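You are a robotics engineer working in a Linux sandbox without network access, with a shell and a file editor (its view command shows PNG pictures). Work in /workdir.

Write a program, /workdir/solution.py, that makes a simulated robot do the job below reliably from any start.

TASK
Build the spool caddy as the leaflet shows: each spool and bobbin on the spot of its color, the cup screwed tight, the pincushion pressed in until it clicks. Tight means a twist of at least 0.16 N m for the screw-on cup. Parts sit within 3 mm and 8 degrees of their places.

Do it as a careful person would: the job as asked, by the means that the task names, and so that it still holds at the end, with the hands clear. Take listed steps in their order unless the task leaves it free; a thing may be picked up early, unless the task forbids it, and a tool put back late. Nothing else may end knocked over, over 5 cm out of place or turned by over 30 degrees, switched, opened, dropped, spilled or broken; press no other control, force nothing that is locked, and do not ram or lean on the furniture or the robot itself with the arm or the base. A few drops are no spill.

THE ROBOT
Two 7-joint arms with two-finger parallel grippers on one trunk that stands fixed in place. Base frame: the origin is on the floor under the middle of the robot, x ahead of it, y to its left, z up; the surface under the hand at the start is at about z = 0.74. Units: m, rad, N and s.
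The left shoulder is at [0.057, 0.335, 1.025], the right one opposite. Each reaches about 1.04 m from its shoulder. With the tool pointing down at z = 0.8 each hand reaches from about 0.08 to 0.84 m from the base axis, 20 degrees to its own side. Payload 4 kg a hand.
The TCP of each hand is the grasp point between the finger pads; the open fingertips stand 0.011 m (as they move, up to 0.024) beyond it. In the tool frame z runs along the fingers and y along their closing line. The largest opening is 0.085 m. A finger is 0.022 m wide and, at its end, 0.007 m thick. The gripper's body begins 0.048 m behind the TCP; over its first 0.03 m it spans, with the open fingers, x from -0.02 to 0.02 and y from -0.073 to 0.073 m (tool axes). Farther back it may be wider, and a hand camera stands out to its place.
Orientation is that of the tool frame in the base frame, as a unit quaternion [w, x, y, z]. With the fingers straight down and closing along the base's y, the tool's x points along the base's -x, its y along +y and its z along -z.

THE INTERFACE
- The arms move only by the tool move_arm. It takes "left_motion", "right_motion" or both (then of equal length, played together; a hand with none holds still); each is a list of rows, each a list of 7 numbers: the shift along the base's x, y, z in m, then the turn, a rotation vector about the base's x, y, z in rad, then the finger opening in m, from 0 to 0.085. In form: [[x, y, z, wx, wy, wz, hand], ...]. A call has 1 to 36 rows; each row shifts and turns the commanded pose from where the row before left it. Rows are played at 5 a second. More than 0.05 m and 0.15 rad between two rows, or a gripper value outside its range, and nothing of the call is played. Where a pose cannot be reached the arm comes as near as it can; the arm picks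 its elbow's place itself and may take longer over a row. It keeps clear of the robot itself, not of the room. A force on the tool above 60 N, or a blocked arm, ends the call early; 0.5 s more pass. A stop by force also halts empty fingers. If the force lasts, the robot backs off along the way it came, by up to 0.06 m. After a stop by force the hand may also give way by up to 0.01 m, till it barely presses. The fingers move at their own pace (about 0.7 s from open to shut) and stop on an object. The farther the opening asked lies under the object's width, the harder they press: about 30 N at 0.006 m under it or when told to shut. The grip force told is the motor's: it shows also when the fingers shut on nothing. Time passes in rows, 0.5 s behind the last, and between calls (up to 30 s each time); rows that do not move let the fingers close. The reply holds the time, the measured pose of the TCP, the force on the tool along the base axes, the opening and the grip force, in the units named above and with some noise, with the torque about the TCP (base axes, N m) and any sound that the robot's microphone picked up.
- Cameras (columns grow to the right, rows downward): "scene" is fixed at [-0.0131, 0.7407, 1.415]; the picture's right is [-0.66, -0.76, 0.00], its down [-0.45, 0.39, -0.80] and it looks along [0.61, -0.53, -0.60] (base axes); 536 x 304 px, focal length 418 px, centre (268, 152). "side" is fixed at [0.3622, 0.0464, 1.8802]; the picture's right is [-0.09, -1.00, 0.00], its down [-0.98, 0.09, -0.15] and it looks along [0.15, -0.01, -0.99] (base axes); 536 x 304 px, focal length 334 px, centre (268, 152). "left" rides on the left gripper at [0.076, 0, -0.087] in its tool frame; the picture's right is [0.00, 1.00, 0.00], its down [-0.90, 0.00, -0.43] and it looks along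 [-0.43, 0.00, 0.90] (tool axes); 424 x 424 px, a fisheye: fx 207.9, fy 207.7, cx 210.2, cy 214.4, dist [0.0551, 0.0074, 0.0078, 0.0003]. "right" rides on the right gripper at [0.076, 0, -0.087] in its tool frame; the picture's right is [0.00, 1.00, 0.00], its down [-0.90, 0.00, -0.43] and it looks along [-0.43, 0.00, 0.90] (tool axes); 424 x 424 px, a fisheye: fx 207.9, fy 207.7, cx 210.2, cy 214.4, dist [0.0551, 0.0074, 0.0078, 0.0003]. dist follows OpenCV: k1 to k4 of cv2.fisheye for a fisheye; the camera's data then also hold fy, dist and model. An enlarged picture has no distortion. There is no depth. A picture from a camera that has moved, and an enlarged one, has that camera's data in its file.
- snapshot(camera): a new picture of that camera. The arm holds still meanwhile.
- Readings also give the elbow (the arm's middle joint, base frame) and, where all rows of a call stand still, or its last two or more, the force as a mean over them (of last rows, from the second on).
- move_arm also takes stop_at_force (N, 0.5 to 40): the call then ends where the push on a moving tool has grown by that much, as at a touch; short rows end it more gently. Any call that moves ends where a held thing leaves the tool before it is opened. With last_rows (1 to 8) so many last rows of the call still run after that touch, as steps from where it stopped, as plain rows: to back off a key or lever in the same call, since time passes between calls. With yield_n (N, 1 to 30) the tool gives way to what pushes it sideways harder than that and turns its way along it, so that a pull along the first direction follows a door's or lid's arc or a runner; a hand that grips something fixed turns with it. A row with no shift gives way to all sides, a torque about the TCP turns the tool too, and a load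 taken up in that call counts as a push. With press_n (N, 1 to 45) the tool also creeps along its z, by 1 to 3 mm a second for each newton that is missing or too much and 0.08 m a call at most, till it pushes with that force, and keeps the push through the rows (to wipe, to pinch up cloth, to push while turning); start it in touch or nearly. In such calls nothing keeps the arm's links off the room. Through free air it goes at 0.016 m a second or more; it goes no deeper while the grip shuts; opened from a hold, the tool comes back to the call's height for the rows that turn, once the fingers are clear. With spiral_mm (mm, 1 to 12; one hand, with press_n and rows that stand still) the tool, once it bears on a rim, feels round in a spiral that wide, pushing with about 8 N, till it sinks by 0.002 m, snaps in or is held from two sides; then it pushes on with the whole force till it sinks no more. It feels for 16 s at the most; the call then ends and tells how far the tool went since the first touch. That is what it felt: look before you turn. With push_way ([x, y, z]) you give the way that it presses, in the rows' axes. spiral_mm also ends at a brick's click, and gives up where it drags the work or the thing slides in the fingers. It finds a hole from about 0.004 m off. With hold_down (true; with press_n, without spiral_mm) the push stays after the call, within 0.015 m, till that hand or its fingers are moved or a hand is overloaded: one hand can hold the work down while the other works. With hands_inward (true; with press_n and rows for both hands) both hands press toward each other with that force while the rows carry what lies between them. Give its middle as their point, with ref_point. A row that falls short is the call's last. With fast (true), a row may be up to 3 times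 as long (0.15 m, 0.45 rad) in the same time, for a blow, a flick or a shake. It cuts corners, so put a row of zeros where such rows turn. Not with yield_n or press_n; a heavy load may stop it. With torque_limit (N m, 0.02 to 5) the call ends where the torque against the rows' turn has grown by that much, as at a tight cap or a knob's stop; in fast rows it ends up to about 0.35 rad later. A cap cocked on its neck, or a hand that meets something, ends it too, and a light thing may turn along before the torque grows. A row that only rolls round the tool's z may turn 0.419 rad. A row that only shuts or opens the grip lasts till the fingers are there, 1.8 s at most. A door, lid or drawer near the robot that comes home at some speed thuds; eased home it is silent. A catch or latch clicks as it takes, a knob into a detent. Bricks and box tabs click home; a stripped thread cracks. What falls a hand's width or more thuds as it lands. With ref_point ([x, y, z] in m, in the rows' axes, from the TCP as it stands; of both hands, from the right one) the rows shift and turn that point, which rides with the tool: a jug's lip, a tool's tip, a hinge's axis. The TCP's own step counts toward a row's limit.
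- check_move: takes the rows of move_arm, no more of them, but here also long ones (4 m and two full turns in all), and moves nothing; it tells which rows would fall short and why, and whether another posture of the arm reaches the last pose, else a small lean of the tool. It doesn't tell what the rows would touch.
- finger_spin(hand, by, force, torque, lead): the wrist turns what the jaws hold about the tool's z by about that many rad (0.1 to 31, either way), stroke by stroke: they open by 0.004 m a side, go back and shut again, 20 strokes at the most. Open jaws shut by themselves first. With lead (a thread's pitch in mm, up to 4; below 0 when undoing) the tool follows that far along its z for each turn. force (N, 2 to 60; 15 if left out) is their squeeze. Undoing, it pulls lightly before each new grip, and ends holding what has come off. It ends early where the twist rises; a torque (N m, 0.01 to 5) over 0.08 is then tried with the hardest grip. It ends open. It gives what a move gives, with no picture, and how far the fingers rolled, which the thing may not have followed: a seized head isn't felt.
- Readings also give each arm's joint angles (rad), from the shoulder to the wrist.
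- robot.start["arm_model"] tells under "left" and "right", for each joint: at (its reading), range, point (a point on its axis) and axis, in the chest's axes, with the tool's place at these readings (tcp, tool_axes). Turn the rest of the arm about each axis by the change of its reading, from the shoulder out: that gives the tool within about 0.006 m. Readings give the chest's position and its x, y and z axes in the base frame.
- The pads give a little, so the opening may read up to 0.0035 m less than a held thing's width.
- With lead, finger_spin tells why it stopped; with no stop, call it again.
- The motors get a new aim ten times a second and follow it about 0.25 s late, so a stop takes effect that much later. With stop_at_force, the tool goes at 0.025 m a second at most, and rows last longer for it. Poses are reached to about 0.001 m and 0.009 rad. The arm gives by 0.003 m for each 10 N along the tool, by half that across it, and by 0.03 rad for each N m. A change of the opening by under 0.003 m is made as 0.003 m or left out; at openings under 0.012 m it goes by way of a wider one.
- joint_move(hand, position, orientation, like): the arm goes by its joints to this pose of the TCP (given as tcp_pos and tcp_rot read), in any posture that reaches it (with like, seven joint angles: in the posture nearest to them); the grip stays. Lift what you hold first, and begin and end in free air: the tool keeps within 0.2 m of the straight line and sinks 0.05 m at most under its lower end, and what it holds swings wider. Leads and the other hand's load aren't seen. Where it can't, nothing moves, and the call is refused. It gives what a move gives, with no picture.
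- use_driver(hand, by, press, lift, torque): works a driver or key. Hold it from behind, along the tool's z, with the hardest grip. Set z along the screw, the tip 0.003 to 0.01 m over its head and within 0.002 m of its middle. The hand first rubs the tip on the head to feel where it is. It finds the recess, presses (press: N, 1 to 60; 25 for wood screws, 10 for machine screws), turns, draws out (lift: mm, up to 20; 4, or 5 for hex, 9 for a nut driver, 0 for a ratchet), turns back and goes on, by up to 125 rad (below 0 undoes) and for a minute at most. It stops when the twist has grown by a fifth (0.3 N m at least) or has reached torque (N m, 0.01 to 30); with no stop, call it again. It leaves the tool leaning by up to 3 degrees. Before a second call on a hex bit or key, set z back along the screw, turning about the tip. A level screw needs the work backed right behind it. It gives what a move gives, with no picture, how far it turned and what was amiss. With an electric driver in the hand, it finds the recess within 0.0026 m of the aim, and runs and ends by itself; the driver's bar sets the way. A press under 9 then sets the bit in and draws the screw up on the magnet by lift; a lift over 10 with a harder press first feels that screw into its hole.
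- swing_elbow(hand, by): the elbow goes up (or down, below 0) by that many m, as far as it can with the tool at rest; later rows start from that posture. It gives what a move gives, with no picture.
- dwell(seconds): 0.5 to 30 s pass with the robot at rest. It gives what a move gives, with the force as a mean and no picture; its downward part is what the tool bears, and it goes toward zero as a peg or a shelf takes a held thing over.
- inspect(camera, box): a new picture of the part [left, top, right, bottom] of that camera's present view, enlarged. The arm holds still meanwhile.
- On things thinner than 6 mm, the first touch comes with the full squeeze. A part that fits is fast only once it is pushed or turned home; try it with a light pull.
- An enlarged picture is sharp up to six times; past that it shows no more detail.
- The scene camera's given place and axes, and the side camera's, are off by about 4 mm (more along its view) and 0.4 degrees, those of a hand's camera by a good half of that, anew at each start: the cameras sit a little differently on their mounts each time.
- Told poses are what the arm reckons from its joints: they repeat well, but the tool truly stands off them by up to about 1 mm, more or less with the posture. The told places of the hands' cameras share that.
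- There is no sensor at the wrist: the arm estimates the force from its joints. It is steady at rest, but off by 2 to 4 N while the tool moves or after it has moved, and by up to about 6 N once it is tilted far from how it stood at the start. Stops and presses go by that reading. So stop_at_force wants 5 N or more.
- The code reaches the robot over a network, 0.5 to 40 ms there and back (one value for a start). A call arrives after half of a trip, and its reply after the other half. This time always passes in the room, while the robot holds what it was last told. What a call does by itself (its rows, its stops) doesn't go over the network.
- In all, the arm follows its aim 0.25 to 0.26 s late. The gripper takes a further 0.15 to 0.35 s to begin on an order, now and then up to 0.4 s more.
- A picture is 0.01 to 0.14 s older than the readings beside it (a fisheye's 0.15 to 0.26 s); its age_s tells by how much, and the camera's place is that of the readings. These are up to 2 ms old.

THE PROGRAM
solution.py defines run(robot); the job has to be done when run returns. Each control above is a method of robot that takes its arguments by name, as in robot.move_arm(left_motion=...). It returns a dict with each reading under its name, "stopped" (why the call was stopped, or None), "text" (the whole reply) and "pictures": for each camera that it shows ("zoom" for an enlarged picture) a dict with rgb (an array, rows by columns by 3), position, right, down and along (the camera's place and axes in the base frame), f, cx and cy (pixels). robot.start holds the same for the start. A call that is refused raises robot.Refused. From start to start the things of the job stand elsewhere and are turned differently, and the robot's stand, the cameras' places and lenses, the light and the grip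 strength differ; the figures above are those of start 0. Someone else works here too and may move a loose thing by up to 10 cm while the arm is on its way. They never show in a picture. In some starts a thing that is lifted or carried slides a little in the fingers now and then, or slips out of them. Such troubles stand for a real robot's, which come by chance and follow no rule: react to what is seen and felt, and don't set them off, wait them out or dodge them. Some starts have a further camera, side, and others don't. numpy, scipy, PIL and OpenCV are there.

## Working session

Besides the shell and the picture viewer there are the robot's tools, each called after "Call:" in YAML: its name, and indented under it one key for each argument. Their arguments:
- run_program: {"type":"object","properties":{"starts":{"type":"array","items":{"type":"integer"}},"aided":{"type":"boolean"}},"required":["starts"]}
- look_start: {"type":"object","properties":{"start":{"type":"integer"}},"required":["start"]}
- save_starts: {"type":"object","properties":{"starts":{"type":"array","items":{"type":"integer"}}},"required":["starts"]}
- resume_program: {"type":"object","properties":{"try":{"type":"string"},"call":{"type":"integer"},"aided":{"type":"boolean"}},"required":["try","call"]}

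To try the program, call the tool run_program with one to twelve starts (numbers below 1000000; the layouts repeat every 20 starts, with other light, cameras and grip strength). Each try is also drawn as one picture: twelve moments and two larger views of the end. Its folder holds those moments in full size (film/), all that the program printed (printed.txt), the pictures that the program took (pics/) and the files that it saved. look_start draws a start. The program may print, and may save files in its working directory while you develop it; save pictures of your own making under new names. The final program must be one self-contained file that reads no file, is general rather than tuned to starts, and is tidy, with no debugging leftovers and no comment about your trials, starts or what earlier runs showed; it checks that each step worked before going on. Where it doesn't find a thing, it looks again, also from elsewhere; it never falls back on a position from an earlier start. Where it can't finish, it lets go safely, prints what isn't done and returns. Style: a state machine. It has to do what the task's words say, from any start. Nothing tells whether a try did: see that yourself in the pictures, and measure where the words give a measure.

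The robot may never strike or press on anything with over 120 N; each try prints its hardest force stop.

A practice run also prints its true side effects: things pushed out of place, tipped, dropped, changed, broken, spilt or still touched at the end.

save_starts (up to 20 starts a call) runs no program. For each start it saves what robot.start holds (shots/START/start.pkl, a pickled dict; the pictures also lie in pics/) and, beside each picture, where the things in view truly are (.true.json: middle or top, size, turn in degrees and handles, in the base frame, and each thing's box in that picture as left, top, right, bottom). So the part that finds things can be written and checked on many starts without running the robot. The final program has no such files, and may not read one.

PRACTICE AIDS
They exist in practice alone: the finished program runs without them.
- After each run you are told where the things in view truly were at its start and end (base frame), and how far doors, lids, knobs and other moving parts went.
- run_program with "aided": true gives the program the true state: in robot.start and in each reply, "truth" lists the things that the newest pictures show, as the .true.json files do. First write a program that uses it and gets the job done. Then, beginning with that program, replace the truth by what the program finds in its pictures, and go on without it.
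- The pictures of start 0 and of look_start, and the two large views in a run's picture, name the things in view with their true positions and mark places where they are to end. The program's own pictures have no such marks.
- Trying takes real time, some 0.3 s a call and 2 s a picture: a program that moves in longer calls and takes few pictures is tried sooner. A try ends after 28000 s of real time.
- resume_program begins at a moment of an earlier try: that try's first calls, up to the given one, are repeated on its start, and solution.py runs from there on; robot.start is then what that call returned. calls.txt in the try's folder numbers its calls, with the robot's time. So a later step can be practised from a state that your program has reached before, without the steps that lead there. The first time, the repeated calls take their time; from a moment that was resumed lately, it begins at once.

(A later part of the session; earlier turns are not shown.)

```bash
cd /workdir && cat src/d_a_shape* src/d_hand* src/e_plan*
```

```text
def hand_balls(opening):
    """The hand as balls (x, y, z, radius) in the tool frame."""
    half, tip = opening / 2 / MM, fingertip(opening) / MM
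    finger = [(x, half + 3.2, tip - 4.5, 4.5) for x in (-7, 0, 7)]
    finger += [(x, half + 6.5, tip - back, 7) for x in (-5, 5) for back in (16, 28)]
    for share in (0, 0.5, 1):
        finger.append((0, (1 - share) * (half + 14) + share * 60, (1 - share) * (tip - 46) - share * 75, 14))
        finger += [(x, (1 - share) * (half + 7) + share * 14, (1 - share) * (tip - 46) - share * 62, 7)
                   for x in (-13, 13)]
    body = [(0, 0, -78, 30), (0, 0, -135, 44), (0, 0, -215, 50), (0, 0, -300, 56), (-42, 0, -98, 21),
            (80, 0, -97, 22), (55, -24, -149, 27), (55, 24, -149, 27)]
    return np.array(finger + [(x, -y, z, r) for x, y, z, r in finger] + body) * MM


class Hand:
    """One arm with its gripper and its camera."""

    UPPER_ARM, FOREARM, SPAN, WRIST_TO_TCP = 0.4208, 0.3143, 0.718, 0.3095
    CAMERA_AT = np.array([0.076, 0.0, -0.087])

    def __init__(self, robot, name, readings):
        self.robot, self.name, self.readings = robot, name, readings
        self.side = 1 if name == "left" else -1
        self.shoulder = np.array([0.06, 0.33 * self.side, readings["chest position"][2]])
        self.opening = 0.085
        self.load = None    # the held part in the tool frame
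        self.mount = np.zeros(6)
        self.lens = robot.start["pictures"][name]
        self.lens_axes = self.tool_axes().T @ camera_axes(self.lens)
        self.pose, self.axes = self.measured(), self.tool_axes()

    def read(self, what):
        return np.array(self.readings[f"{self.name}_{what}"], float)

    def tool_axes(self):
        w, x, y, z = self.read("tcp_rot")
        return Rotation.from_quat([x, y, z, w]).as_matrix()

    def measured(self):
        """The pose as read, with the heading counted along the wrist's range of turning."""
        at, axes = self.read("tcp_pos"), self.tool_axes()
        forearm = at - self.WRIST_TO_TCP * axes[:, 2] - self.read("elbow")
        rough = math.atan2(forearm[1], forearm[0]) - self.side * self.read("joint angles")[6]
        heading = rough + wrap(math.atan2(axes[0, 1], -axes[1, 1]) - rough)
        return np.array([*at, heading, math.atan2(axes[2, 0], -axes[2, 2])])

    def bearing(self, place):
        return math.atan2(place[1] - self.shoulder[1], place[0] - self.shoulder[0])

    def elbow_and_wrist(self, poses):
        """Both from the shoulder, with the elbow as high as it goes."""
        wrist = poses[..., :3] - self.WRIST_TO_TCP * frames(poses)[..., 2] - self.shoulder
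        span, way = np.linalg.norm(wrist, axis=-1, keepdims=True), unit(wrist)
        along = (self.UPPER_ARM ** 2 - self.FOREARM ** 2 + span ** 2) / (2 * span)
        rise = np.sqrt(np.maximum(self.UPPER_ARM ** 2 - along ** 2, 0))
        return way * along + unit(UP - way * way[..., 2:]) * rise, wrist

    def ease(self, poses):
        """Room left to the nearest joint limit or singular posture: below 0 a pose is not used."""
        axes = frames(poses)
        elbow, wrist = self.elbow_and_wrist(poses)
        span, forearm = np.linalg.norm(wrist, axis=-1), unit(wrist - elbow)
        hinge = unit(np.cross(axes[..., 2], forearm))
        bend = np.arccos(np.clip(dot(forearm, axes[..., 2]), -1, 1))
        twist = np.arccos(np.clip(dot(hinge, unit(np.cross(wrist, UP))), -1, 1))
        roll = np.arccos(np.clip(dot(hinge, axes[..., 1]), -1, 1))
        across = np.minimum(self.side * poses[..., 1], self.side * (wrist + self.shoulder)[..., 1])
        return np.min([(self.SPAN - span) * 10, (span - 0.28) * 10, (across + 0.3) * 10, bend - 0.35,
                       1.9 - bend, 1.4 - twist, 2.6 - roll], axis=0)

    def within_reach(self, poses):
        """The poses, drawn in towards the shoulder as far as they have to be."""
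        wrist = self.elbow_and_wrist(poses)[1]
        out = np.linalg.norm(wrist[..., :2], axis=-1, keepdims=True)
        excess = np.maximum(out - np.sqrt(self.SPAN ** 2 - wrist[..., 2:] ** 2), 0)
        return poses - excess / out * np.concatenate([wrist[..., :2], 0 * wrist], -1)

    def balls(self):
        balls = hand_balls(max(self.opening, float(self.read("opening"))))
        return balls if self.load is None else np.vstack([balls, load_balls(self.load)])

    def grips(self, kind):
        return abs(self.read("opening") - kind.grip_width * MM) < 3.5 * MM and self.read("grip_force") > 8

    def holding(self):
        """The held part as it stands now."""
        return self.load.moved(self.read("tcp_pos"), self.tool_axes(), np.zeros(3))

    def load_tilt(self):
        """The tilt of the hand at which the held part is upright."""
        return math.atan2(self.load.axis[0], -self.load.axis[2])

    def poses_for(self, foot, headings):
        """The poses in which the held part stands upright on this place."""
        poses = np.zeros(np.shape(headings) + (5,))
        poses[..., 3], poses[..., 4] = headings, self.load_tilt()
        poses[..., :3] = foot - frames(poses) @ self.load.foot
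        return poses

    def call(self, control, **arguments):
        reply = getattr(self.robot, control)(**arguments)
        self.readings.update(reply, heard=reply.get("heard"))
        return reply

    def move(self, *waypoints, opening=None, step=0.045, rest=1, **stops):
        """Goes through the waypoints in straight lines; returns why it was stopped, or None."""
        if opening is not None:
            self.opening = float(np.clip(opening, 0, 0.085))
        path = through([self.pose, *waypoints, *[waypoints[-1]] * rest], step, 0.14)
        axes = frames(path)
        axes[0] = self.axes
        turns = Rotation.from_matrix(axes[1:] @ axes[:-1].transpose(0, 2, 1)).as_rotvec()
        rows = [[*shift, *spin, self.opening] for shift, spin
                in zip(np.diff(path[:, :3], axis=0).tolist(), turns.tolist())]
        for first in range(0, len(rows), 36):
            reply = self.call("move_arm", **{f"{self.name}_motion": rows[first:first + 36]}, **stops)
            if reply["stopped"]:
                self.pose, self.axes = self.measured(), self.tool_axes()
                return reply["stopped"]
        self.pose, self.axes = path[-1], axes[-1]
        return None

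    def go(self, *waypoints, **options):
        """A move through free air, which has to arrive."""
        stopped = self.move(*waypoints, **options)
        if stopped:
            raise Trouble(f"the {self.name} arm was stopped: {stopped}")
        off = self.measured() - self.pose
        if np.linalg.norm(off[:3]) > 1.3 * MM or np.linalg.norm(off[3:]) > 0.012:
            self.pose, self.axes = self.measured(), self.tool_axes()
        else:
            self.pose = self.pose + 0.3 * np.array([*off[:3], 0, 0])
        if np.linalg.norm(off[:3]) > 20 * MM or np.linalg.norm(off[3:]) > 0.1:
            raise Trouble(f"the {self.name} arm fell short of its pose")

    def raise_elbow(self):
        missing = self.shoulder[2] + self.elbow_and_wrist(self.pose)[0][2] - self.read("elbow")[2]
        if missing > 0.02:
            self.call("swing_elbow", hand=self.name, by=float(missing))

    def look(self):
        return View(self.robot.snapshot(camera=self.name)["pictures"][self.name], self.mount)

    def expected_view(self):
        """The camera as it stands now, without taking a picture."""
        axes = self.tool_axes()
        right, down, along = (axes @ self.lens_axes).T
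        position = self.read("tcp_pos") + axes @ self.CAMERA_AT
        return View({**self.lens, "position": position, "right": right, "down": down, "along": along},
                    self.mount)

    def zoom(self, points):
        """An enlarged picture that holds these points."""
        pixels = self.expected_view().project(points)
        size = self.lens["rgb"].shape[0]
        half = int(np.clip(np.ptp(pixels, axis=0).max() / 2 + 8, size / 12, size / 2))
        u, v = np.clip((pixels.min(0) + pixels.max(0)) / 2, half, size - half).astype(int).tolist()
        reply = self.robot.inspect(camera=self.name, box=[u - half, v - half, u + half, v + half])
        return View(reply["pictures"]["zoom"], self.mount)


# ---------------------------------------------------------------- keeping clear and choosing grips

TILTS = (0.0, 0.12, 0.25, 0.4, 0.55, 0.7, 0.85, -0.2, -0.4)
HEADINGS = np.linspace(-2.55, 2.55, 35)
TRAVEL_GAP, WORK_GAP, LIFT, MAY_BE_MOVED = 20 * MM, 3 * MM, 70 * MM, 0.1
NOTHING = np.array([9, 9, 0, 0])


def posts(thing):
    """The thing as upright posts (x, y, radius, top) that stand on the table."""
    kind = thing.kind
    if kind is LEAFLET:
        spread = grid(np.linspace(0.1, 1, 7), np.linspace(-0.198, 0.198, 17))
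        own = np.column_stack([spread[:, :1] * LEAFLET_SLOPE + spread[:, 1:] * [0, 1, 0] + 0.025 * UP,
                               np.full(len(spread), 0.02)])
    elif kind is RACK:
        own = np.array([(x, 0, RACK.height * MM, 0.028) for x in np.linspace(-0.07, 0.07, 7)])
    elif kind is BASE:
        own = np.array([(0, 0, k.height * MM, k.radius * MM) for k in (BASE, ROD)])
    elif kind is DECK:
        own = np.array([(0, 0, DECK_PLATE, DECK.radius * MM), (0, 0, DECK.height * MM, DECK.grip_width / 2 * MM)]
                       + [(*(middle + BOBBIN.entry * MM * UP), 2.5 * MM) for middle, _ in spots(DECK)])
    else:
        own = np.array([(0, 0, height * MM, kind.radius * MM) for height in np.linspace(0, kind.height, 4)])
    at = thing.point(own[:, :3])
    return np.column_stack([at[:, :2], own[:, 3], at[:, 2] + own[:, 3] * math.hypot(*thing.axis[:2])])


def load_balls(thing):
    """A held thing as balls, from its place in the tool frame."""
    kind = thing.kind
    size = min(kind.radius, kind.height / 2) * MM
    rims = [ring(kind.radius * MM - size, height, 1 if size == kind.radius * MM else 10)
            for height in np.linspace(size / 2, kind.height * MM - size, 3)]
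    centres = thing.point(np.concatenate(rims))
    return np.column_stack([centres, np.full(len(centres), size)])


def ball_gaps(poses, balls, obstacles):
    """Level and upright distances from each ball's centre to each obstacle, for each pose."""
    centres = poses[..., None, :3] + balls[:, :3] @ frames(poses).swapaxes(-1, -2)
    apart = np.linalg.norm(centres[..., None, :2] - obstacles[:, :2], axis=-1) - obstacles[:, 2]
    return np.maximum(apart, 0), centres[..., None, 2] - obstacles[:, 3]


def clearance(poses, balls, obstacles):
    apart, above = ball_gaps(poses, balls, obstacles)
    return (np.hypot(apart, np.maximum(above, 0)) - balls[:, 3:]).min((-1, -2))


def clear_height(poses, balls, obstacles, gap=TRAVEL_GAP):
    """The lowest height of the TCP at which each pose keeps this gap to everything."""
    apart, above = ball_gaps(poses, balls, np.vstack([obstacles, [0, 0, 9, TABLE]]))
    room = (balls[:, 3:] + gap) ** 2 - apart ** 2
    return poses[..., 2] + np.where(room > 0, np.sqrt(np.abs(room)) - above, -1).max((-1, -2))


def at_height(poses, height):
    raised = np.array(poses, float)
    raised[..., 2] = height
    return raised


def grip_poses(kind, foot, headings, tilt):
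    """The hand on an upright part. A tilted hand takes it with the low corners of its pads."""
    poses = np.zeros(np.shape(headings) + (5,))
    poses[..., 3], poses[..., 4] = headings, tilt
    axes, corner = frames(poses), np.clip(16 * tilt, -7, 7) * MM
    height = kind.tips_at * MM + (11 * MM - abs(corner)) * abs(math.sin(tilt))
    poses[..., :3] = foot + height * UP + corner * axes[..., 0] - fingertip(kind.grip_width * MM) * axes[..., 2]
    return poses


def in_tool_frame(thing, position, axes):
    return thing.moved(-position, axes.T, position)


def open_to(kind):
    """The opening with which the fingers go round a part."""
    return (kind.grip_width + (10 if kind in (PIN, DECK, BOBBIN) else 14)) * MM


def above(poses, balls, obstacles):
    """The poses, raised until the hand is free to travel."""
    return at_height(poses, np.maximum(clear_height(poses, balls, obstacles), poses[..., 2] + LIFT))


def pose_costs(hand, poses, kind, foot, obstacles):
    """How awkward each pose on a part is, with the way down to it; infinite where it won't do."""
    costs = np.full(len(poses), np.inf)
    usable = hand.ease(poses) > 0
    poses, balls = poses[usable], hand_balls(open_to(kind))
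    if not len(poses):
        return costs
    near = np.vstack([obstacles[np.linalg.norm(obstacles[:, :2] - foot[:2], axis=1) < 0.35], NOTHING])
    gap = clearance(poses, balls, np.vstack([near[near[:, 3] > foot[2] + 2 * MM], NOTHING]))
    gap[clear_height(poses, balls, near, MM) > poses[:, 2]] = 0
    raised = at_height(poses, np.maximum(above(poses, balls, near)[:, 2], poses[:, 2] + kind.entry * MM + TRAVEL_GAP))
    ease = np.minimum(hand.ease(poses), hand.ease(raised))
    costs[usable] = np.where((ease > 0) & (gap > WORK_GAP),
                             ramp(ease, 0.7, 0) ** 2 + 3 * ramp(gap, 18 * MM, 0) ** 2 + 1.2 * np.abs(poses[:, 4])
                             + 0.03 * np.abs(poses[:, 3] - hand.bearing(foot)), np.inf)
    return costs


def crossing(hand, goal, obstacles):
    """The lowest way over everything to a pose; the hand straightens up for it where it has to."""
    start, balls = hand.pose, hand.balls()
    upright = np.array([1, 1, 1, 1, 0])
    for corners in ([start, goal], [start, start * upright, goal * upright, goal]):
        line = straight = through(corners, 0.015, 0.14)
        for _ in range(2):
            needed = clear_height(line, balls, obstacles)
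            if (line[:, 2] < needed).any():
                line = at_height(straight, np.maximum(straight[:, 2], needed.max()))
            line = hand.within_reach(line)
        if hand.ease(line).min() > -0.1:
            break
    return line


def viewpoint(hand, pose, thing, obstacles):
    """A place over the pose from which the camera sees the thing at a slant, past the fingers."""
    balls = hand.balls()
    poses = above(pose - np.arange(0, 0.15, 0.015)[:, None] * [*level(pose[3]), 0, 0], balls, obstacles)
    poses[:, 2] = np.maximum.accumulate(poses[:, 2])
    costs = np.linspace(0, 0.3, len(poses)) + 20 * np.maximum(-hand.ease(poses), 0)
    balls = balls[balls[:, 2] > -0.045]
    for i, axes in enumerate(frames(poses)):
        sights = (hull_points(thing) - poses[i, :3]) @ axes - hand.CAMERA_AT
        to_balls = balls[:, :3] - hand.CAMERA_AT
        beside = np.linalg.norm(np.cross(unit(sights)[:, None], to_balls), axis=-1) - balls[:, 3]
        slant = np.linalg.norm((axes @ unit(sights.mean(0)))[:2])
        hidden = np.maximum(ramp(beside.min(1), 6 * MM, 0), ramp(unit(sights) @ hand.lens_axes[:, 2], 0.72, 0.6))
        costs[i] += 3 * hidden.mean() + ramp(slant, 0.28, 0.1)
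    return poses[np.argmin(costs)]


@dataclass
class Plan:
    hand: Hand
    pick: np.ndarray
    cost: float


def plan_transfer(hands, thing, goal, obstacles):
    """The least awkward grip with which one hand takes the thing to the goal's place, or None."""
    kind, options = thing.kind, []
    for hand in hands:
        for tilt in TILTS:
            picks = grip_poses(kind, thing.foot, hand.bearing(thing.foot) + HEADINGS, tilt)
            puts = grip_poses(kind, goal.foot, hand.bearing(goal.foot) + HEADINGS, tilt)
            costs = pose_costs(hand, picks, kind, thing.foot, obstacles)[:, None]
            if np.isfinite(costs).any():
                costs = (costs + pose_costs(hand, puts, kind, goal.foot, obstacles)
                         + turning_costs(thing, goal, puts[:, 3] - picks[:, 3:4])).min(1)
                options.append(Plan(hand, picks[np.argmin(costs)], costs.min()))
    return min((plan for plan in options if np.isfinite(plan.cost)), key=lambda plan: plan.cost, default=None)


def turning_costs(thing, goal, turns):
    return 0.03 * np.abs(turns) + 0.8 * np.abs(wrap(thing.yaw + turns - goal.yaw)) * (thing.kind is DECK)


def plan_put(hand, goal, obstacles):
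    """The least awkward pose in which the held part stands on the goal's place, or None."""
    puts = hand.poses_for(goal.foot, hand.bearing(goal.foot) + np.linspace(*HEADINGS[[0, -1]], 171))
    costs = (pose_costs(hand, puts, goal.kind, goal.foot, obstacles)
             + turning_costs(hand.holding(), goal, puts[:, 3] - hand.pose[3]))
    return puts[np.argmin(costs)] if np.isfinite(costs.min()) else None


def plan_strokes(hands, kind, foot, obstacles):
    """The hand and the longest run of its poses round a part on the rod, by rising heading."""
    runs = []
    for hand in hands:
        for tilt in TILTS:
            poses = grip_poses(kind, foot, hand.bearing(foot) + HEADINGS, tilt)
            costs = pose_costs(hand, poses, kind, foot, obstacles)
            edges = np.flatnonzero(np.diff(np.concatenate([[0], costs < 1.9 + 1.2 * abs(tilt), [0]])))
            runs += [(min(last - first, 24) - 8 * costs[first:last].min(), hand, poses[first:last])
                     for first, last in edges.reshape(-1, 2) if last - first > 3]
    if not runs:
        raise Trouble(f"there is no room to turn the {kind.name}")
    return max(runs, key=lambda run: run[0])[1:]
```

```bash
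cd /workdir && cat src/f_scene* src/g_job*
```

```text
# ---------------------------------------------------------------- the map of the table

class Scene:
    """Where everything stands, and where each part belongs. A thing without a foot is lost."""

    def __init__(self):
        self.leaflet, self.base, self.rack = Thing(LEAFLET), Thing(BASE), Thing(RACK)
        self.column, self.deck = Thing(COLUMN, "walnut"), Thing(DECK)
        self.cup, self.cushion = Thing(CUP, "yellow"), Thing(CUSHION, "red")
        self.pins, self.spools, self.bobbins = ([Thing(kind, colour) for colour in COLOURS]
                                                for kind in (PIN, SPOOL, BOBBIN))
        self.steps = [self.pins, self.spools, [self.column], [self.deck], self.bobbins, [self.cup], [self.cushion]]
        self.parts = [part for step in self.steps for part in step]
        self.things = [self.leaflet, self.base, self.rack, *self.parts]
        self.slots = {pin: np.array([(i - 2) * RACK_PITCH, 0, (RACK.height - PIN.entry) * MM])
                      for i, pin in enumerate(self.pins)}

    def standing(self):
        return [thing for thing in self.things if thing.foot is not None]

    def on_table(self):
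        """The things that stand on the table by themselves."""
        return [thing for thing in self.things if not thing.fitted and thing not in self.slots]

    def seat(self, part):
        """The part as it stands in the finished caddy."""
        kind = part.kind
        if kind in (PIN, SPOOL, BOBBIN):
            carrier = self.deck if kind is BOBBIN else self.base
            foot = carrier.point(spots(carrier.kind)[COLOURS.index(part.colour)][0])
        else:
            stack = [BASE, COLUMN, DECK, CUP, CUSHION]
            foot = self.base.foot + sum(below.height for below in stack[:stack.index(kind)]) * MM * UP
        sunk = kind.entry * MM if kind in (PIN, CUSHION) else 0
        return replace(part, foot=foot - sunk * UP, axis=UP, yaw=self.base.yaw + DECK_TURN)

    def landmark(self, part):
        """What the part is aimed at."""
        if part.kind is PIN:
            return Thing(HOLE, foot=self.seat(part).foot + PIN.entry * MM * UP)
        if part.kind is SPOOL:
            return self.seat(self.pins[self.spools.index(part)])
        return {BOBBIN: self.deck, CUSHION: self.cup}.get(part.kind) or Thing(ROD, foot=self.base.foot)

    def move_base(self, to):
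        """Takes the base to a new place on the map, with all that is on it."""
        foot, spin = self.base.foot, turn(wrap(to.yaw - self.base.yaw) * UP)
        for thing in self.things:
            if thing.fitted or thing is self.base:
                thing.take_place_of(thing.moved((to.foot - foot) * [1, 1, 0], spin, foot))

    def lose(self, thing):
        """Marks what has to be looked for again."""
        thing = self.rack if thing in self.slots else self.base if thing.fitted else thing
        thing.doubted = True

    def update(self, pictures):
        """Looks for all that is lost, doubted or gone, and returns what the pictures do not show."""
        wanted = {thing: replace(thing) for thing in self.on_table()
                  if not thing.held and (thing.foot is None or thing.doubted or is_gone(thing, pictures))}
        for thing in self.standing():
            if thing not in wanted and not (self.base in wanted and thing.fitted) and thing.kind is not PIN:
                for picture in pictures:
                    picture.cover(hull_points(thing))
        missing = find_all(list(wanted.values()), pictures)
        for thing, found in wanted.items():
            if found in missing:
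                continue
            thing.doubted = False
            if thing is self.rack and thing.foot is not None:
                found.yaw = thing.yaw + wrap(2 * (found.yaw - thing.yaw)) / 2
            if thing is self.base and thing.foot is not None:
                self.move_base(found)
            thing.take_place_of(found)
        if self.rack.foot is not None:
            for pin, slot in self.slots.items():
                pin.foot, pin.axis = self.rack.point(slot), UP
        return [thing for thing, found in wanted.items() if found in missing]

    def obstacles(self, but=None, margin=0.0):
        """Posts for everything else; those of loose things are widened by the margin."""
        return np.vstack([NOTHING] + [posts(thing) + [0, 0, 0 if thing.fitted or thing is self.leaflet else margin, 0]
                                      for thing in self.standing() if thing is not but and not thing.held])

    def free_place(self, part):
        """The part on a clear patch of table that both hands reach."""
        places = grid(np.arange(0.38, 0.62, 0.02), np.arange(-0.3, 0.31, 0.02), [TABLE])
        obstacles = self.obstacles(part)
        room = (np.linalg.norm(places[:, None, :2] - obstacles[:, :2], axis=-1) - obstacles[:, 2]).min(1)
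        best = np.argmax(np.minimum(room, 0.09 + part.kind.radius * MM) - 0.1 * np.abs(places[:, 1]))
        return replace(part, foot=places[best], axis=UP)


# ---------------------------------------------------------------- the job

PARK = np.array([0.42, 0.45, 1.08, 0.0, 0.25])
LOOKOUTS = ([PARK, (0.52, 0.1, 1.08, 0, 0.3), (0.72, 0.38, 1.08, 0, 0.3)],
            [(0.38, 0.2, 1.05, 1.2, 0), (0.66, 0.08, 1.08, -0.6, 0.35), (0.58, 0.5, 1.05, 0.9, 0.1)])
X, Y = np.eye(3)[:2]
TOUCH, TIGHT, HARDEST_PUSH = 8, 0.25, 52
CLEAR_ENOUGH = 0.3
PATIENCE = 6


class State(Enum):
    SURVEY = auto()
    CALIBRATE = auto()
    CHOOSE = auto()
    APPROACH = auto()
    GRIP = auto()
    AIM = auto()
    INSERT = auto()
    SET_DOWN = auto()
    CHECK = auto()
    TURN_DECK = auto()
    SCREW = auto()
    PRESS = auto()
    RECOVER = auto()
    FINISH = auto()
    DONE = auto()


class Job:
    """The state machine: each state is a method that returns the next state."""

    def __init__(self, robot):
        readings = dict(robot.start)
        self.robot, self.scene = robot, Scene()
        self.hands = [Hand(robot, name, readings) for name in ("left", "right")]
        self.hand, self.part = self.hands[0], None
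        self.pick = self.put = self.mouth = None
        self.tints, self.calibrated = {}, False
        self.done, self.failures, self.misses = set(), Counter(), 0

    def run(self):
        state = State.SURVEY
        while state is not State.DONE:
            try:
                state = getattr(self, state.name.lower())()
            except (Trouble, self.robot.Refused) as trouble:
                print(f"{state.name.lower()} ({self.part or 'table'}): {trouble}")
                self.failures[self.part] += 1
                state = State.DONE if state is State.FINISH else State.RECOVER
                if self.failures[self.part] > PATIENCE + 3:
                    state = State.DONE
        undone = [str(part) for part in self.scene.parts if part not in self.done]
        print("Not done: " + ", ".join(undone) if undone else "The caddy is built.")

    # ------------------------------------------------------------ moves and looks

    def obstacles(self, margin=0.0):
        return self.scene.obstacles(margin=margin)

    def rise(self):
        """Straight up, gently at first, until the hand is free to travel."""
        hand = self.hand
        top = above(hand.pose, hand.balls(), self.obstacles())
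        hand.go(*[at_height(top, hand.pose[2] + gain * MM) for gain in (4, 10, 20, 35)], hand.within_reach(top))

    def travel(self, goal, opening=None, margin=MAY_BE_MOVED):
        hand = self.hand
        if opening is not None:
            hand.opening = opening
        way = crossing(hand, goal, self.obstacles(margin))
        lengths = np.linalg.norm(np.diff(way, axis=0) / [0.04, 0.04, 0.04, 0.13, 0.13], axis=1).cumsum()
        rows = [way[min(np.searchsorted(lengths, length), len(way) - 1)] for length in np.arange(1, lengths[-1])]
        first, last = ([corner] * 2 if np.abs(corner - end).max() > 5 * MM else []
                       for corner, end in ((way[0], hand.pose), (way[-1], goal)))
        hand.go(*first, *rows, *last, goal, rest=2)

    def use(self, hand):
        """Changes hands, with the other one out of the way."""
        if hand is not self.hand:
            self.park()
            self.hand = hand

    def park(self):
        hand = self.hand
        place = PARK * [1, hand.side, 1, 1, 1]
        if np.abs(hand.pose - place).max() > 0.02:
            self.travel(place, None if hand.load else 0.085)
            hand.raise_elbow()

    def painted(self, view, hand):
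        picture = Painted(view, self.tints[hand])
        if hand.load:
            axes = view.told_axes @ hand.lens_axes.T
            picture.cover(hull_points(hand.load.moved(view.told_place - axes @ hand.CAMERA_AT, axes, np.zeros(3))))
        return picture

    def glance(self):
        """Checks in a wide picture that the things near the hand still stand where the map has them."""
        hand = self.hand
        picture = self.painted(hand.look(), hand)
        for thing in self.scene.on_table():
            if (thing.foot is not None and not thing.held and thing.kind is not LEAFLET
                    and np.linalg.norm((thing.foot - hand.pose[:3])[:2]) < 0.25 and is_gone(thing, [picture])):
                self.scene.lose(thing)
                raise Trouble(f"the {thing} is no longer where it was")

    def look_at(self, thing, pose, opening=None, margin=MAY_BE_MOVED):
        if opening is not None:
            self.hand.opening = opening
        self.travel(viewpoint(self.hand, pose, thing, self.obstacles()), margin=margin)

    def locate(self, thing, doubt, height_doubt=0.4):
        """Measures a thing that is expected within about 2.5 times the doubt (mm) of its place."""
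        kind, pivot = thing.kind, None
        searched, fitted = [shift(X, doubt), shift(Y, doubt)], [shift(UP, height_doubt)]
        if kind is PIN:
            pivot, leaning = thing.foot + PIN.entry / 2 * MM * UP, [spin(X, 0.04), spin(Y, 0.04)]
            searched, fitted = (searched, fitted + leaning) if doubt > 2 else (leaning, fitted + searched)
        elif kind in (BASE, DECK):
            searched.append(spin(UP, 0.015 * doubt))
        points = hull_points(thing)
        view = self.hand.zoom(np.concatenate([points + 2 * doubt * MM * way for way in (X, Y, -X, -Y)]))
        found = measure(view, thing, searched + fitted, len(searched), pivot)
        if found.quality < CLEAR_ENOUGH:
            raise Trouble(f"the {thing} does not show where it was expected")
        return found

    def measure_load(self):
        """Measures how the part sits between the fingers."""
        hand = self.hand
        held, at, (x, y, z) = hand.holding(), hand.read("tcp_pos"), hand.tool_axes().T
        freedoms = [shift(held.axis, 4), shift(np.cross(y, held.axis), 1),
                    spin(UP, 0.02) if held.kind is DECK else spin(y, 0.03), shift(y, 0.7)]
        points = hull_points(held)
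        view = hand.zoom(np.concatenate([points + 3 * MM * held.axis, points - 8 * MM * held.axis]))
        found = measure(view, held, freedoms, 3, at + 0.012 * z)
        if found.quality < CLEAR_ENOUGH:
            raise Trouble(f"the {held} does not show between the fingers")
        hand.load = in_tool_frame(found.thing, at, hand.tool_axes())

    def lower(self, pose):
        """Straight down on to a part with open fingers."""
        if self.hand.move(pose, stop_at_force=TOUCH):
            raise Trouble("the fingers met something on their way down")

    def shut(self, kind):
        self.hand.move(self.hand.pose, opening=0, rest=0)
        if not self.hand.grips(kind):
            raise Trouble(f"the fingers did not close on the {kind.name}")

    def release(self):
        hand, part = self.hand, self.part
        part.take_place_of(replace(hand.holding(), axis=UP))
        part.held, hand.load = False, None
        hand.move(hand.pose, opening=open_to(part.kind), rest=0)

    # ------------------------------------------------------------ states

    def survey(self):
        """Maps the table with both hand cameras, and looks from further places for what is missing."""
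        views = {hand: [] for hand in self.hands}
        for hand in self.hands:
            self.use(hand)
            self.park()
        for lookouts in LOOKOUTS:
            for hand in self.hands:
                self.use(hand)
                for pose in lookouts:
                    self.travel(np.array(pose) * [1, hand.side, 1, hand.side, 1])
                    views[hand].append(hand.look())
                self.tints.setdefault(hand, table_tint(views[hand]))
            missing = self.scene.update([self.painted(view, hand) for hand in self.hands for view in views[hand]])
            if not missing:
                break
        for hand in self.hands:
            if hand.load:
                self.use(hand)
                return State.AIM
        if self.scene.base.foot is None:
            raise Trouble("the base is nowhere to be seen")
        return State.CHOOSE if self.calibrated else State.CALIBRATE

    def calibrate(self):
        """Finds how each camera sits on its hand, by looking at the base with the hand turned three ways."""
        base = self.scene.base
        for hand in self.hands[::-1]:
            self.use(hand)
            bearing, distance = hand.bearing(base.foot), np.linalg.norm((base.foot - hand.shoulder)[:2])
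            x, y, _ = hand.shoulder + np.clip(distance, 0.42, 0.6) * level(bearing)
            measurements = []
            for height, heading, tilt in ((1.04, -1.6, 0), (0.97, 0, 0.4 * ramp(distance, 0.62, 0.8)), (1.04, 1.6, 0)):
                self.travel(np.array([x, y, height, bearing + heading, tilt]))
                try:
                    measurements.append(self.locate(base, 4, 2))
                except Trouble:
                    self.scene.lose(base)
                    raise
            hand.mount, found = camera_mount(measurements)
            self.scene.move_base(found)
        self.calibrated = True
        return State.CHOOSE

    def choose(self):
        """Takes up the next part in the leaflet's order and plans the grip on it."""
        scene = self.scene
        step = next((step for step in scene.steps if not self.done.issuperset(step)), [])
        parts = [part for part in step if part not in self.done and self.failures[part] < PATIENCE]
        if not parts:
            return State.FINISH
        for part in parts:
            self.part, self.misses = part, 0
            if part.fitted:
                self.put = plan_strokes(self.hands, part.kind, part.foot, scene.obstacles(part))
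                return State.CHECK
            if part.foot is not None and not part.doubted:
                plan = plan_transfer(self.hands, part, scene.seat(part), scene.obstacles(part))
                if plan is None and part.kind is not PIN:
                    plan = plan_transfer(self.hands, part, scene.free_place(part), scene.obstacles(part))
                if plan:
                    self.use(plan.hand)
                    self.pick = plan.pick
                    return State.APPROACH
        raise Trouble("it is not in sight or not in reach")

    def approach(self):
        part = self.part
        self.look_at(part, self.pick, open_to(part.kind))
        self.glance()
        try:
            found = self.locate(part, 4).thing
        except Trouble:
            self.scene.lose(part)
            raise
        at_grip = found.point(part.kind.tips_at * MM * UP)
        part.foot, part.yaw = np.array([*at_grip[:2], part.foot[2]]), found.yaw
        return State.GRIP

    def grip(self):
        hand, part = self.hand, self.part
        pose = grip_poses(part.kind, part.foot, *self.pick[3:])
        self.travel(above(pose, hand.balls(), self.obstacles()), margin=0)
        self.lower(pose)
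        self.shut(part.kind)
        load = in_tool_frame(part, hand.read("tcp_pos"), hand.tool_axes())
        hand.load, part.held = replace(load, foot=load.foot * [1, 0, 1], axis=unit(load.axis * [1, 0, 1])), True
        self.scene.slots.pop(part, None)
        self.rise()
        return State.AIM

    def aim(self):
        """Carries the part over its seat, and measures both the part and the seat."""
        hand, part, scene = self.hand, self.part, self.scene
        self.put = plan_put(hand, scene.seat(part), self.obstacles())
        if self.put is None or self.failures[part] >= PATIENCE:
            return State.SET_DOWN
        mark = scene.landmark(part)
        self.look_at(mark, self.put, margin=0 if self.misses else MAY_BE_MOVED)
        if not hand.grips(part.kind):
            raise Trouble("it has left the fingers")
        self.glance()
        self.measure_load()
        found = self.locate(mark, 0.8 if mark.kind is PIN else 2).thing
        if mark is scene.deck:
            scene.deck.foot, scene.deck.yaw = np.array([*found.foot[:2], mark.foot[2]]), found.yaw
        elif mark.kind is not PIN:
            scene.move_base(replace(scene.base, foot=scene.base.foot + found.foot - mark.foot))
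        self.mouth = scene.seat(part).foot + part.kind.entry * MM * UP
        if mark.kind is PIN:
            self.mouth[:2] = found.point(PIN.height * MM * UP)[:2]
        return State.INSERT

    def insert(self):
        """Lowers the part into its seat with a force stop, and lets go only if it went all the way."""
        hand, part, kind = self.hand, self.part, self.part.kind
        rest = self.scene.seat(part).foot + kind.proud * MM * UP
        mouth = self.mouth + (self.misses > 1) * MM * level(2.4 * self.misses)

        def pose(foot):
            return hand.poses_for(foot, self.put[3])

        over = pose(mouth + TRAVEL_GAP * UP)
        self.travel(at_height(over, max(over[2], clear_height(over, hand.balls(), self.obstacles()))), margin=0)
        if not hand.move(pose(mouth + 4 * MM * UP), stop_at_force=TOUCH):
            error = (mouth - hand.holding().foot) * [1, 1, 0]
            engaged = mouth + min(rest[2] - mouth[2] + 2 * MM, 0) * 0.25 * UP
            hand.move(*[pose(foot + error) for foot in (mouth + 2 * MM * UP, engaged, rest - 1.5 * MM * UP)],
                      step=4 * MM, stop_at_force=TOUCH)
        if not hand.grips(kind):
            raise Trouble("it has left the fingers")
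        if hand.holding().foot[2] - rest[2] > min(2.5 * MM, 0.6 * (mouth[2] - rest[2])):
            self.rise()
            self.misses += 1
            if self.misses % 4 == 0:
                raise Trouble("it does not go into its seat")
            return State.AIM
        self.release()
        part.foot, part.fitted = rest, True
        self.rise()
        return State.CHECK

    def set_down(self):
        """Stands the held part on a clear patch of the table, to be taken afresh."""
        hand, part = self.hand, self.part
        goal = self.scene.free_place(part)
        pose = plan_put(hand, goal, self.obstacles())
        if pose is None:
            pose = hand.poses_for(goal.foot, hand.bearing(goal.foot))
        self.travel(above(pose, hand.balls(), self.obstacles()))
        self.glance()
        hand.move(at_height(pose, pose[2] - 3 * MM), stop_at_force=TOUCH)
        self.release()
        part.foot[2] = TABLE
        self.rise()
        return State.CHOOSE

    def check(self):
        """Looks whether the part stays in its seat."""
        part = self.part
        self.look_at(part, grip_poses(part.kind, part.foot, *self.put[3:]), margin=0)
        found = self.locate(part, 1, 1.5).thing
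        if np.linalg.norm(found.foot - part.foot) > 3 * MM:
            raise Trouble("it does not sit in its place")
        if part.kind is DECK:
            part.yaw = found.yaw
            if abs(wrap(part.yaw - self.scene.seat(part).yaw)) > 0.04:
                return State.TURN_DECK
        if part.kind in (CUP, CUSHION):
            return State.SCREW if part.kind is CUP else State.PRESS
        self.done.add(part)
        return State.CHOOSE

    def take_hold(self, part):
        """Lowers the open hand round a part on the rod. Returns the headings through which it can turn."""
        hand, poses = plan_strokes(self.hands, part.kind, part.foot, self.scene.obstacles(part))
        self.use(hand)
        self.put = poses[len(poses) // 2]
        self.look_at(part, self.put, open_to(part.kind))
        found = self.locate(part, 1.5).thing
        self.scene.move_base(replace(self.scene.base, foot=self.scene.base.foot + found.foot - part.foot))
        self.put = grip_poses(part.kind, part.foot, *self.put[3:])
        self.travel(above(self.put, hand.balls(), self.obstacles()), margin=0)
        self.lower(self.put)
        return poses[0, 3], poses[-1, 3]

    def swing(self, part, heading, sink=0.0, angle=0.13, **options):
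        """Turns the hand about the rod to a heading."""
        hand = self.hand
        count = math.ceil(abs(heading - hand.pose[3]) / angle) + 2
        poses = grip_poses(part.kind, part.foot, np.linspace(hand.pose[3], heading, count), self.put[4])
        poses[:, 2] -= np.linspace(0, sink, count)
        return hand.move(*poses[1:], **options)

    def turn_deck(self):
        """Turns the deck by its hub until its colours lie as in the leaflet."""
        hand, deck = self.hand, self.part
        low, high = self.take_hold(deck)
        hand = self.hand
        angle = np.clip(wrap(self.scene.seat(deck).yaw - deck.yaw), low - high, high - low)
        self.swing(deck, (low + high - angle) / 2)
        self.shut(DECK)
        self.swing(deck, (low + high + angle) / 2)
        hand.move(hand.pose, opening=open_to(DECK), rest=0)
        deck.yaw += angle
        self.put = hand.pose
        self.rise()
        self.failures[deck] += 0.5
        return State.CHECK if self.failures[deck] < PATIENCE else State.FINISH

    def screw(self):
        """Screws the cup down, stroke by stroke, until the twist rises twice in a row."""
        cup, seat = self.part, self.scene.seat(self.part)
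        low, high = self.take_hold(cup)
        hand, turned, stalls = self.hand, 0.0, 0
        while stalls < 2:
            if turned > 3 * np.pi * CUP.proud * MM / THREAD_PITCH:
                raise Trouble("it does not come tight")
            self.swing(cup, high)
            self.shut(CUP)
            stopped = self.swing(cup, low, (high - low) / 2 / np.pi * THREAD_PITCH, 0.05 if stalls else 0.13,
                                 torque_limit=TIGHT)
            angle = high - hand.pose[3]
            hand.move(hand.pose, opening=open_to(CUP), rest=0)
            turned += angle
            cup.foot[2] = max(cup.foot[2] - angle / 2 / np.pi * THREAD_PITCH, seat.foot[2])
            stalls = (stalls + 1 if angle < 0.5 else 1) if stopped else 0
        self.put, cup.foot = hand.pose, seat.foot
        self.rise()
        self.look_at(cup, self.put, margin=0)
        found = self.locate(cup, 0.5, 3).thing
        if found.foot[2] - seat.foot[2] > 2 * MM:
            cup.foot[2] = found.foot[2]
            raise Trouble("it binds before it is down")
        self.done.add(cup)
        return State.CHOOSE

    def press(self):
        """Presses on the pincushion with the shut fingertips, harder and harder until it clicks."""
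        hand, cushion = self.hand, self.part
        pose = np.array([0, 0, 0, *self.put[3:]])
        x, _, z = frames(pose).T
        pose[:3] = cushion.point(CUSHION.height * MM * UP) - fingertip(0) * z + np.clip(60 * pose[4], -8, 8) * MM * x
        self.travel(at_height(pose, pose[2] + 0.03), opening=0, margin=0)
        idle = hand.read("contact_force")[2]
        hand.move(at_height(pose, pose[2] - 4 * MM), stop_at_force=TOUCH)
        for _ in range(25):
            if hand.readings.get("heard") or hand.read("contact_force")[2] - idle > HARDEST_PUSH:
                break
            hand.move(at_height(hand.pose, hand.pose[2] - 2.5 * MM))
        clicked = hand.readings.get("heard")
        hand.move(at_height(pose, pose[2] + 0.01), step=0.01)
        self.rise()
        if not clicked:
            raise Trouble("no click was heard")
        cushion.foot = self.scene.seat(cushion).foot
        self.done.add(cushion)
        return State.CHOOSE

    def recover(self):
        """Gets the hand clear, with the part if it still holds it, and has the table surveyed again."""
        hand, part = self.hand, self.part
        if hand.load and not hand.grips(part.kind):
            hand.load, part.held, part.foot = None, False, None
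        if not hand.load:
            hand.move(hand.pose, opening=max(hand.opening, open_to(part.kind) if part else 0), rest=0)
        if clear_height(hand.pose, hand.balls(), self.obstacles()) > hand.pose[2]:
            self.rise()
        return State.SURVEY if self.failures[part] <= PATIENCE else State.FINISH

    def finish(self):
        if self.hand.load:
            self.set_down()
        self.park()
        return State.DONE


def run(robot):
    Job(robot).run()
```

```bash
cd /workdir && for f in dev/rec.py dev/tail.py dev/ed.py dev/lg.sh dev/ov.py dev/data.py; do echo "--- $f"; cat $f; done; ls runs; ls runs/015_start0; ls tmp | head -80
```

```text
--- dev/rec.py
import pickle, time, traceback
LOG = open('log.txt', 'w')
def say(*a): LOG.write(" ".join(map(str,a))+"\n"); LOG.flush()
class Rec:
    def __init__(s, r):
        s._r = r; s.start = r.start; s.Refused = r.Refused; s.log = [('start', {}, r.start)]
    def __getattr__(s, name):
        f = getattr(s._r, name)
        def call(**k):
            r = f(**k); s.log.append((name, k, r))
            if 'left_tcp_pos' in r:
                h = k.get('hand') or ('left' if 'left_motion' in k else 'right')
                ex = {a: b for a, b in k.items() if 'motion' not in a and a != 'hand'}
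                say(f"  #{len(s.log)-1} {name} {h[0]} n={len(k.get(h+'_motion',[]))} {ex or ''} t={r['time']} p{r[h+'_tcp_pos']} F{r[h+'_contact_force']} Tz{r[h+'_wrist_torque'][2]} op{r[h+'_opening']} g{r[h+'_grip_force']} q{np.round(r[h+'_joint angles'],2).tolist()} {r['stopped'] or ''} {r.get('heard') or ''}")
            else: say(f"  #{len(s.log)-1} {name} {k}")
            return r
        return call
    def save(s):
        out=[]
        for n,k,r in s.log:
            r=dict(r); pics={}
            for c,p in r.get('pictures',{}).items():
                p=dict(p); p['png']=cv2.imencode('.png',p.pop('rgb'))[1]; pics[c]=p
            r['pictures']=pics; out.append((n,k,r))
        pickle.dump(out, open('log.pkl', 'wb'))
--- dev/tail.py
_run=run
def run(robot):
    rec=Rec(robot); job=Job(rec); MEAS=[]; g=globals()
    _measure=g['measure']; _print=print
    def measure(view,thing,freedoms,searched,pivot=None):
        m=_measure(view,thing,freedoms,searched,pivot); t=m.thing
        d=lambda t:(t.kind.name,t.colour,t.foot.copy(),t.yaw,t.axis.copy())
        MEAS.append(dict(call=len(rec.log)-1,state=job.state,hand=job.hand.name,mount=job.hand.mount.copy(),guess=d(thing),found=d(t),quality=m.quality,freedoms=np.array(freedoms),searched=searched,pivot=pivot))
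        say(f"    M {thing} q={m.quality:.2f} d={np.round((t.foot-thing.foot)*1000,1).tolist()} at={np.round(t.foot,4).tolist()} ax={np.round(t.axis[:2],3).tolist()} dyaw={wrap(t.yaw-thing.yaw):.3f}")
        return m
    g['measure']=measure
    g['print']=lambda *a:(_print(*a),say('!!',*a))
    def traced(name,f):
        def call():
            job.state=name; h=job.hand
            say(f"== {name} {job.part} {h.name}"+(f" load z={h.holding().foot[2]:.4f}" if h.load else ''))
            r=f()
            if name=='calibrate': say('   mounts',[np.round(x.mount*1000,1).tolist() for x in job.hands],job.scene.base.foot,job.scene.base.yaw)
            if name=='survey': say('   map',[(str(t),None if t.foot is None else np.round(t.foot[:2],3).tolist()) for t in job.scene.on_table()])
            return r
        return call
    for s in State:
        n=s.name.lower()
        if n!='done': setattr(job,n,traced(n,getattr(job,n)))
    _release=job.release
    def release():
        say(f"    R {job.part} dz={(job.hand.holding().foot-job.scene.seat(job.part).foot)*1000}") if job.scene.deck.foot is not None else 0
        _release()
    job.release=release
    try: job.run()
    except Exception: say(traceback.format_exc()); raise
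    finally:
        rec.save(); pickle.dump(MEAS,open('meas.pkl','wb'))
--- dev/ed.py
def sub(path,a,b):
    path='/workdir/src/'+path; s=open(path).read(); assert s.count(a)==1,(path,s.count(a),a); open(path,'w').write(s.replace(a,b,1))
def between(path,a,b,new):
    path='/workdir/src/'+path; s=open(path).read(); i=s.index(a); j=s.index(b,i) if b else len(s); open(path,'w').write(s[:i]+new+s[j:])
--- dev/lg.sh
#!/bin/sh
# compact log: lg.sh run from to
sed -n "${2:-1},${3:-\$}p" /workdir/runs/$1/log.txt | grep -v "inspect\|snapshot" | sed -E 's/ q\[[^]]*\]//; s/move_arm //; s/stopped in row ([0-9]+) \([a-z]+ hand\): /STOP\1 /; s/the force on the tool changed.*/force/; s/; the commanded pose is now.*//; s/stop_at_force/saf/' | cut -c1-170
--- dev/ov.py
# overlays of logged measurements: ov.py kinds runs... 
import sys,pickle; sys.path.insert(0,'/workdir/dev')
from data import *
S=module(); np.set_printoptions(precision=2,suppress=True,linewidth=200)
KINDS={k.name:k for k in vars(S).values() if isinstance(k,S.Kind)}
def thing(d): return S.Thing(KINDS[d[0]],d[1],d[2],d[3],d[4])
def meas(run):
    run='/workdir/runs/'+run; L=pickle.load(open(run+'/log.pkl','rb')); out=[]
    for m in pickle.load(open(run+'/meas.pkl','rb')):
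        p=dict(L[m['call']][2]['pictures']['zoom']); p['rgb']=cv2.imdecode(p['png'],cv2.IMREAD_UNCHANGED)
        m['view']=S.View(p,m['mount']); m['run']=run[-12:]; m['reading']=[r for n,k,r in L[:m['call']] if 'left_tcp_pos' in r][-1]; out.append(m)
    return out
def draw(v,things,text='',size=600):
    im=cv2.resize(v.rgb,(size,size),interpolation=cv2.INTER_CUBIC)
    for t,c in zip(things,[(0,255,0),(255,0,255)]):
        for u in (v.project(t.point(S.contours(t,v.place)[0]))+0.5)*size/v.rgb.shape[0]-0.5: cv2.circle(im,tuple((u*16).astype(int)),14,c,-1,cv2.LINE_AA,4)
    cv2.putText(im,text,(4,16),0,0.5,(255,255,0),1); return im
def again(m): return S.measure(m['view'],thing(m['guess']),m['freedoms'],m['searched'],m['pivot'])
if __name__=='__main__':
    ims=[]
    for run in sys.argv[3:]:
        ms=[m for m in meas(run) if m['guess'][0] in sys.argv[1].split(',')][:int(sys.argv[2])]
        for m in ms:
            r=again(m); ims.append(draw(m['view'],[r.thing],f"{m['run']} #{m['call']} {m['state']} q{r.quality:.2f} {(r.thing.foot-m['guess'][2])*1000}",480))
    sheet(ims,'/workdir/tmp/a.png',4)
--- dev/data.py
import pickle,glob,cv2,numpy as np,sys,types
def load(path):
    L=pickle.load(open(path+'/log.pkl','rb'))
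    for n,k,r in L:
        for c,p in r['pictures'].items():
            p['rgb']=cv2.imdecode(p.pop('png'),cv2.IMREAD_UNCHANGED)
    return L
def survey_dir(i): return f'/workdir/runs/{"011" if i<10 else "012"}_start{i}'
def truth(L):
    T={}
    for n,k,r in L:
        for t in r.get('truth') or []: T[(t['name'],tuple(t['centre']))]=t
    return list(T.values())
def module(*parts):
    m=types.ModuleType('S'); sys.modules['S']=m
    for f in sorted(glob.glob('/workdir/src/*.py')):
        if not parts or f.split('/')[-1][0] in parts: exec(compile(open(f).read(),f,'exec'),m.__dict__)
    return m
def sheet(ims,out,cols,scale=1):
    h=max(i.shape[0] for i in ims); w=max(i.shape[1] for i in ims); rows=-(-len(ims)//cols)
    W=np.zeros((rows*h,cols*w,3),'u1')
    for k,i in enumerate(ims): W[k//cols*h:k//cols*h+i.shape[0],k%cols*w:k%cols*w+i.shape[1]]=i
    if scale!=1: W=cv2.resize(W,None,fx=scale,fy=scale,interpolation=cv2.INTER_AREA)
    cv2.imwrite(out,W[...,::-1])
002_start0
003_start0
004_start0
005_start0
006_start0
007_start0
008_start0
009_start0
010_start0
010_start1
011_start0
011_start1
011_start2
011_start3
011_start4
011_start5
011_start6
011_start7
011_start8
011_start9
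012_start10
012_start11
012_start12
012_start13
012_start14
012_start15
012_start16
012_start17
012_start18
012_start19
013_start0
014_start0
015_start0
015_start1
015_start2
calls.txt
film
film.png
log.pkl
log.txt
meas.pkl
pics
printed.txt
solution.py
M.pkl
a.png
a.py
a0.png
a10.png
b.png
c1.py
c2.py
d1.py
d2.py
g.py
m1.py
map0.pkl
map1.pkl
map10.pkl
map11.pkl
map12.pkl
map13.pkl
map14.pkl
map15.pkl
map16.pkl
map17.pkl
map18.pkl
map19.pkl
map2.pkl
map3.pkl
map4.pkl
map5.pkl
map6.pkl
map7.pkl
map8.pkl
map9.pkl
mock.py
mont.py
o1
o2
p1.py
p2.py
scenes0.png
scenes1.png
stats.py
```

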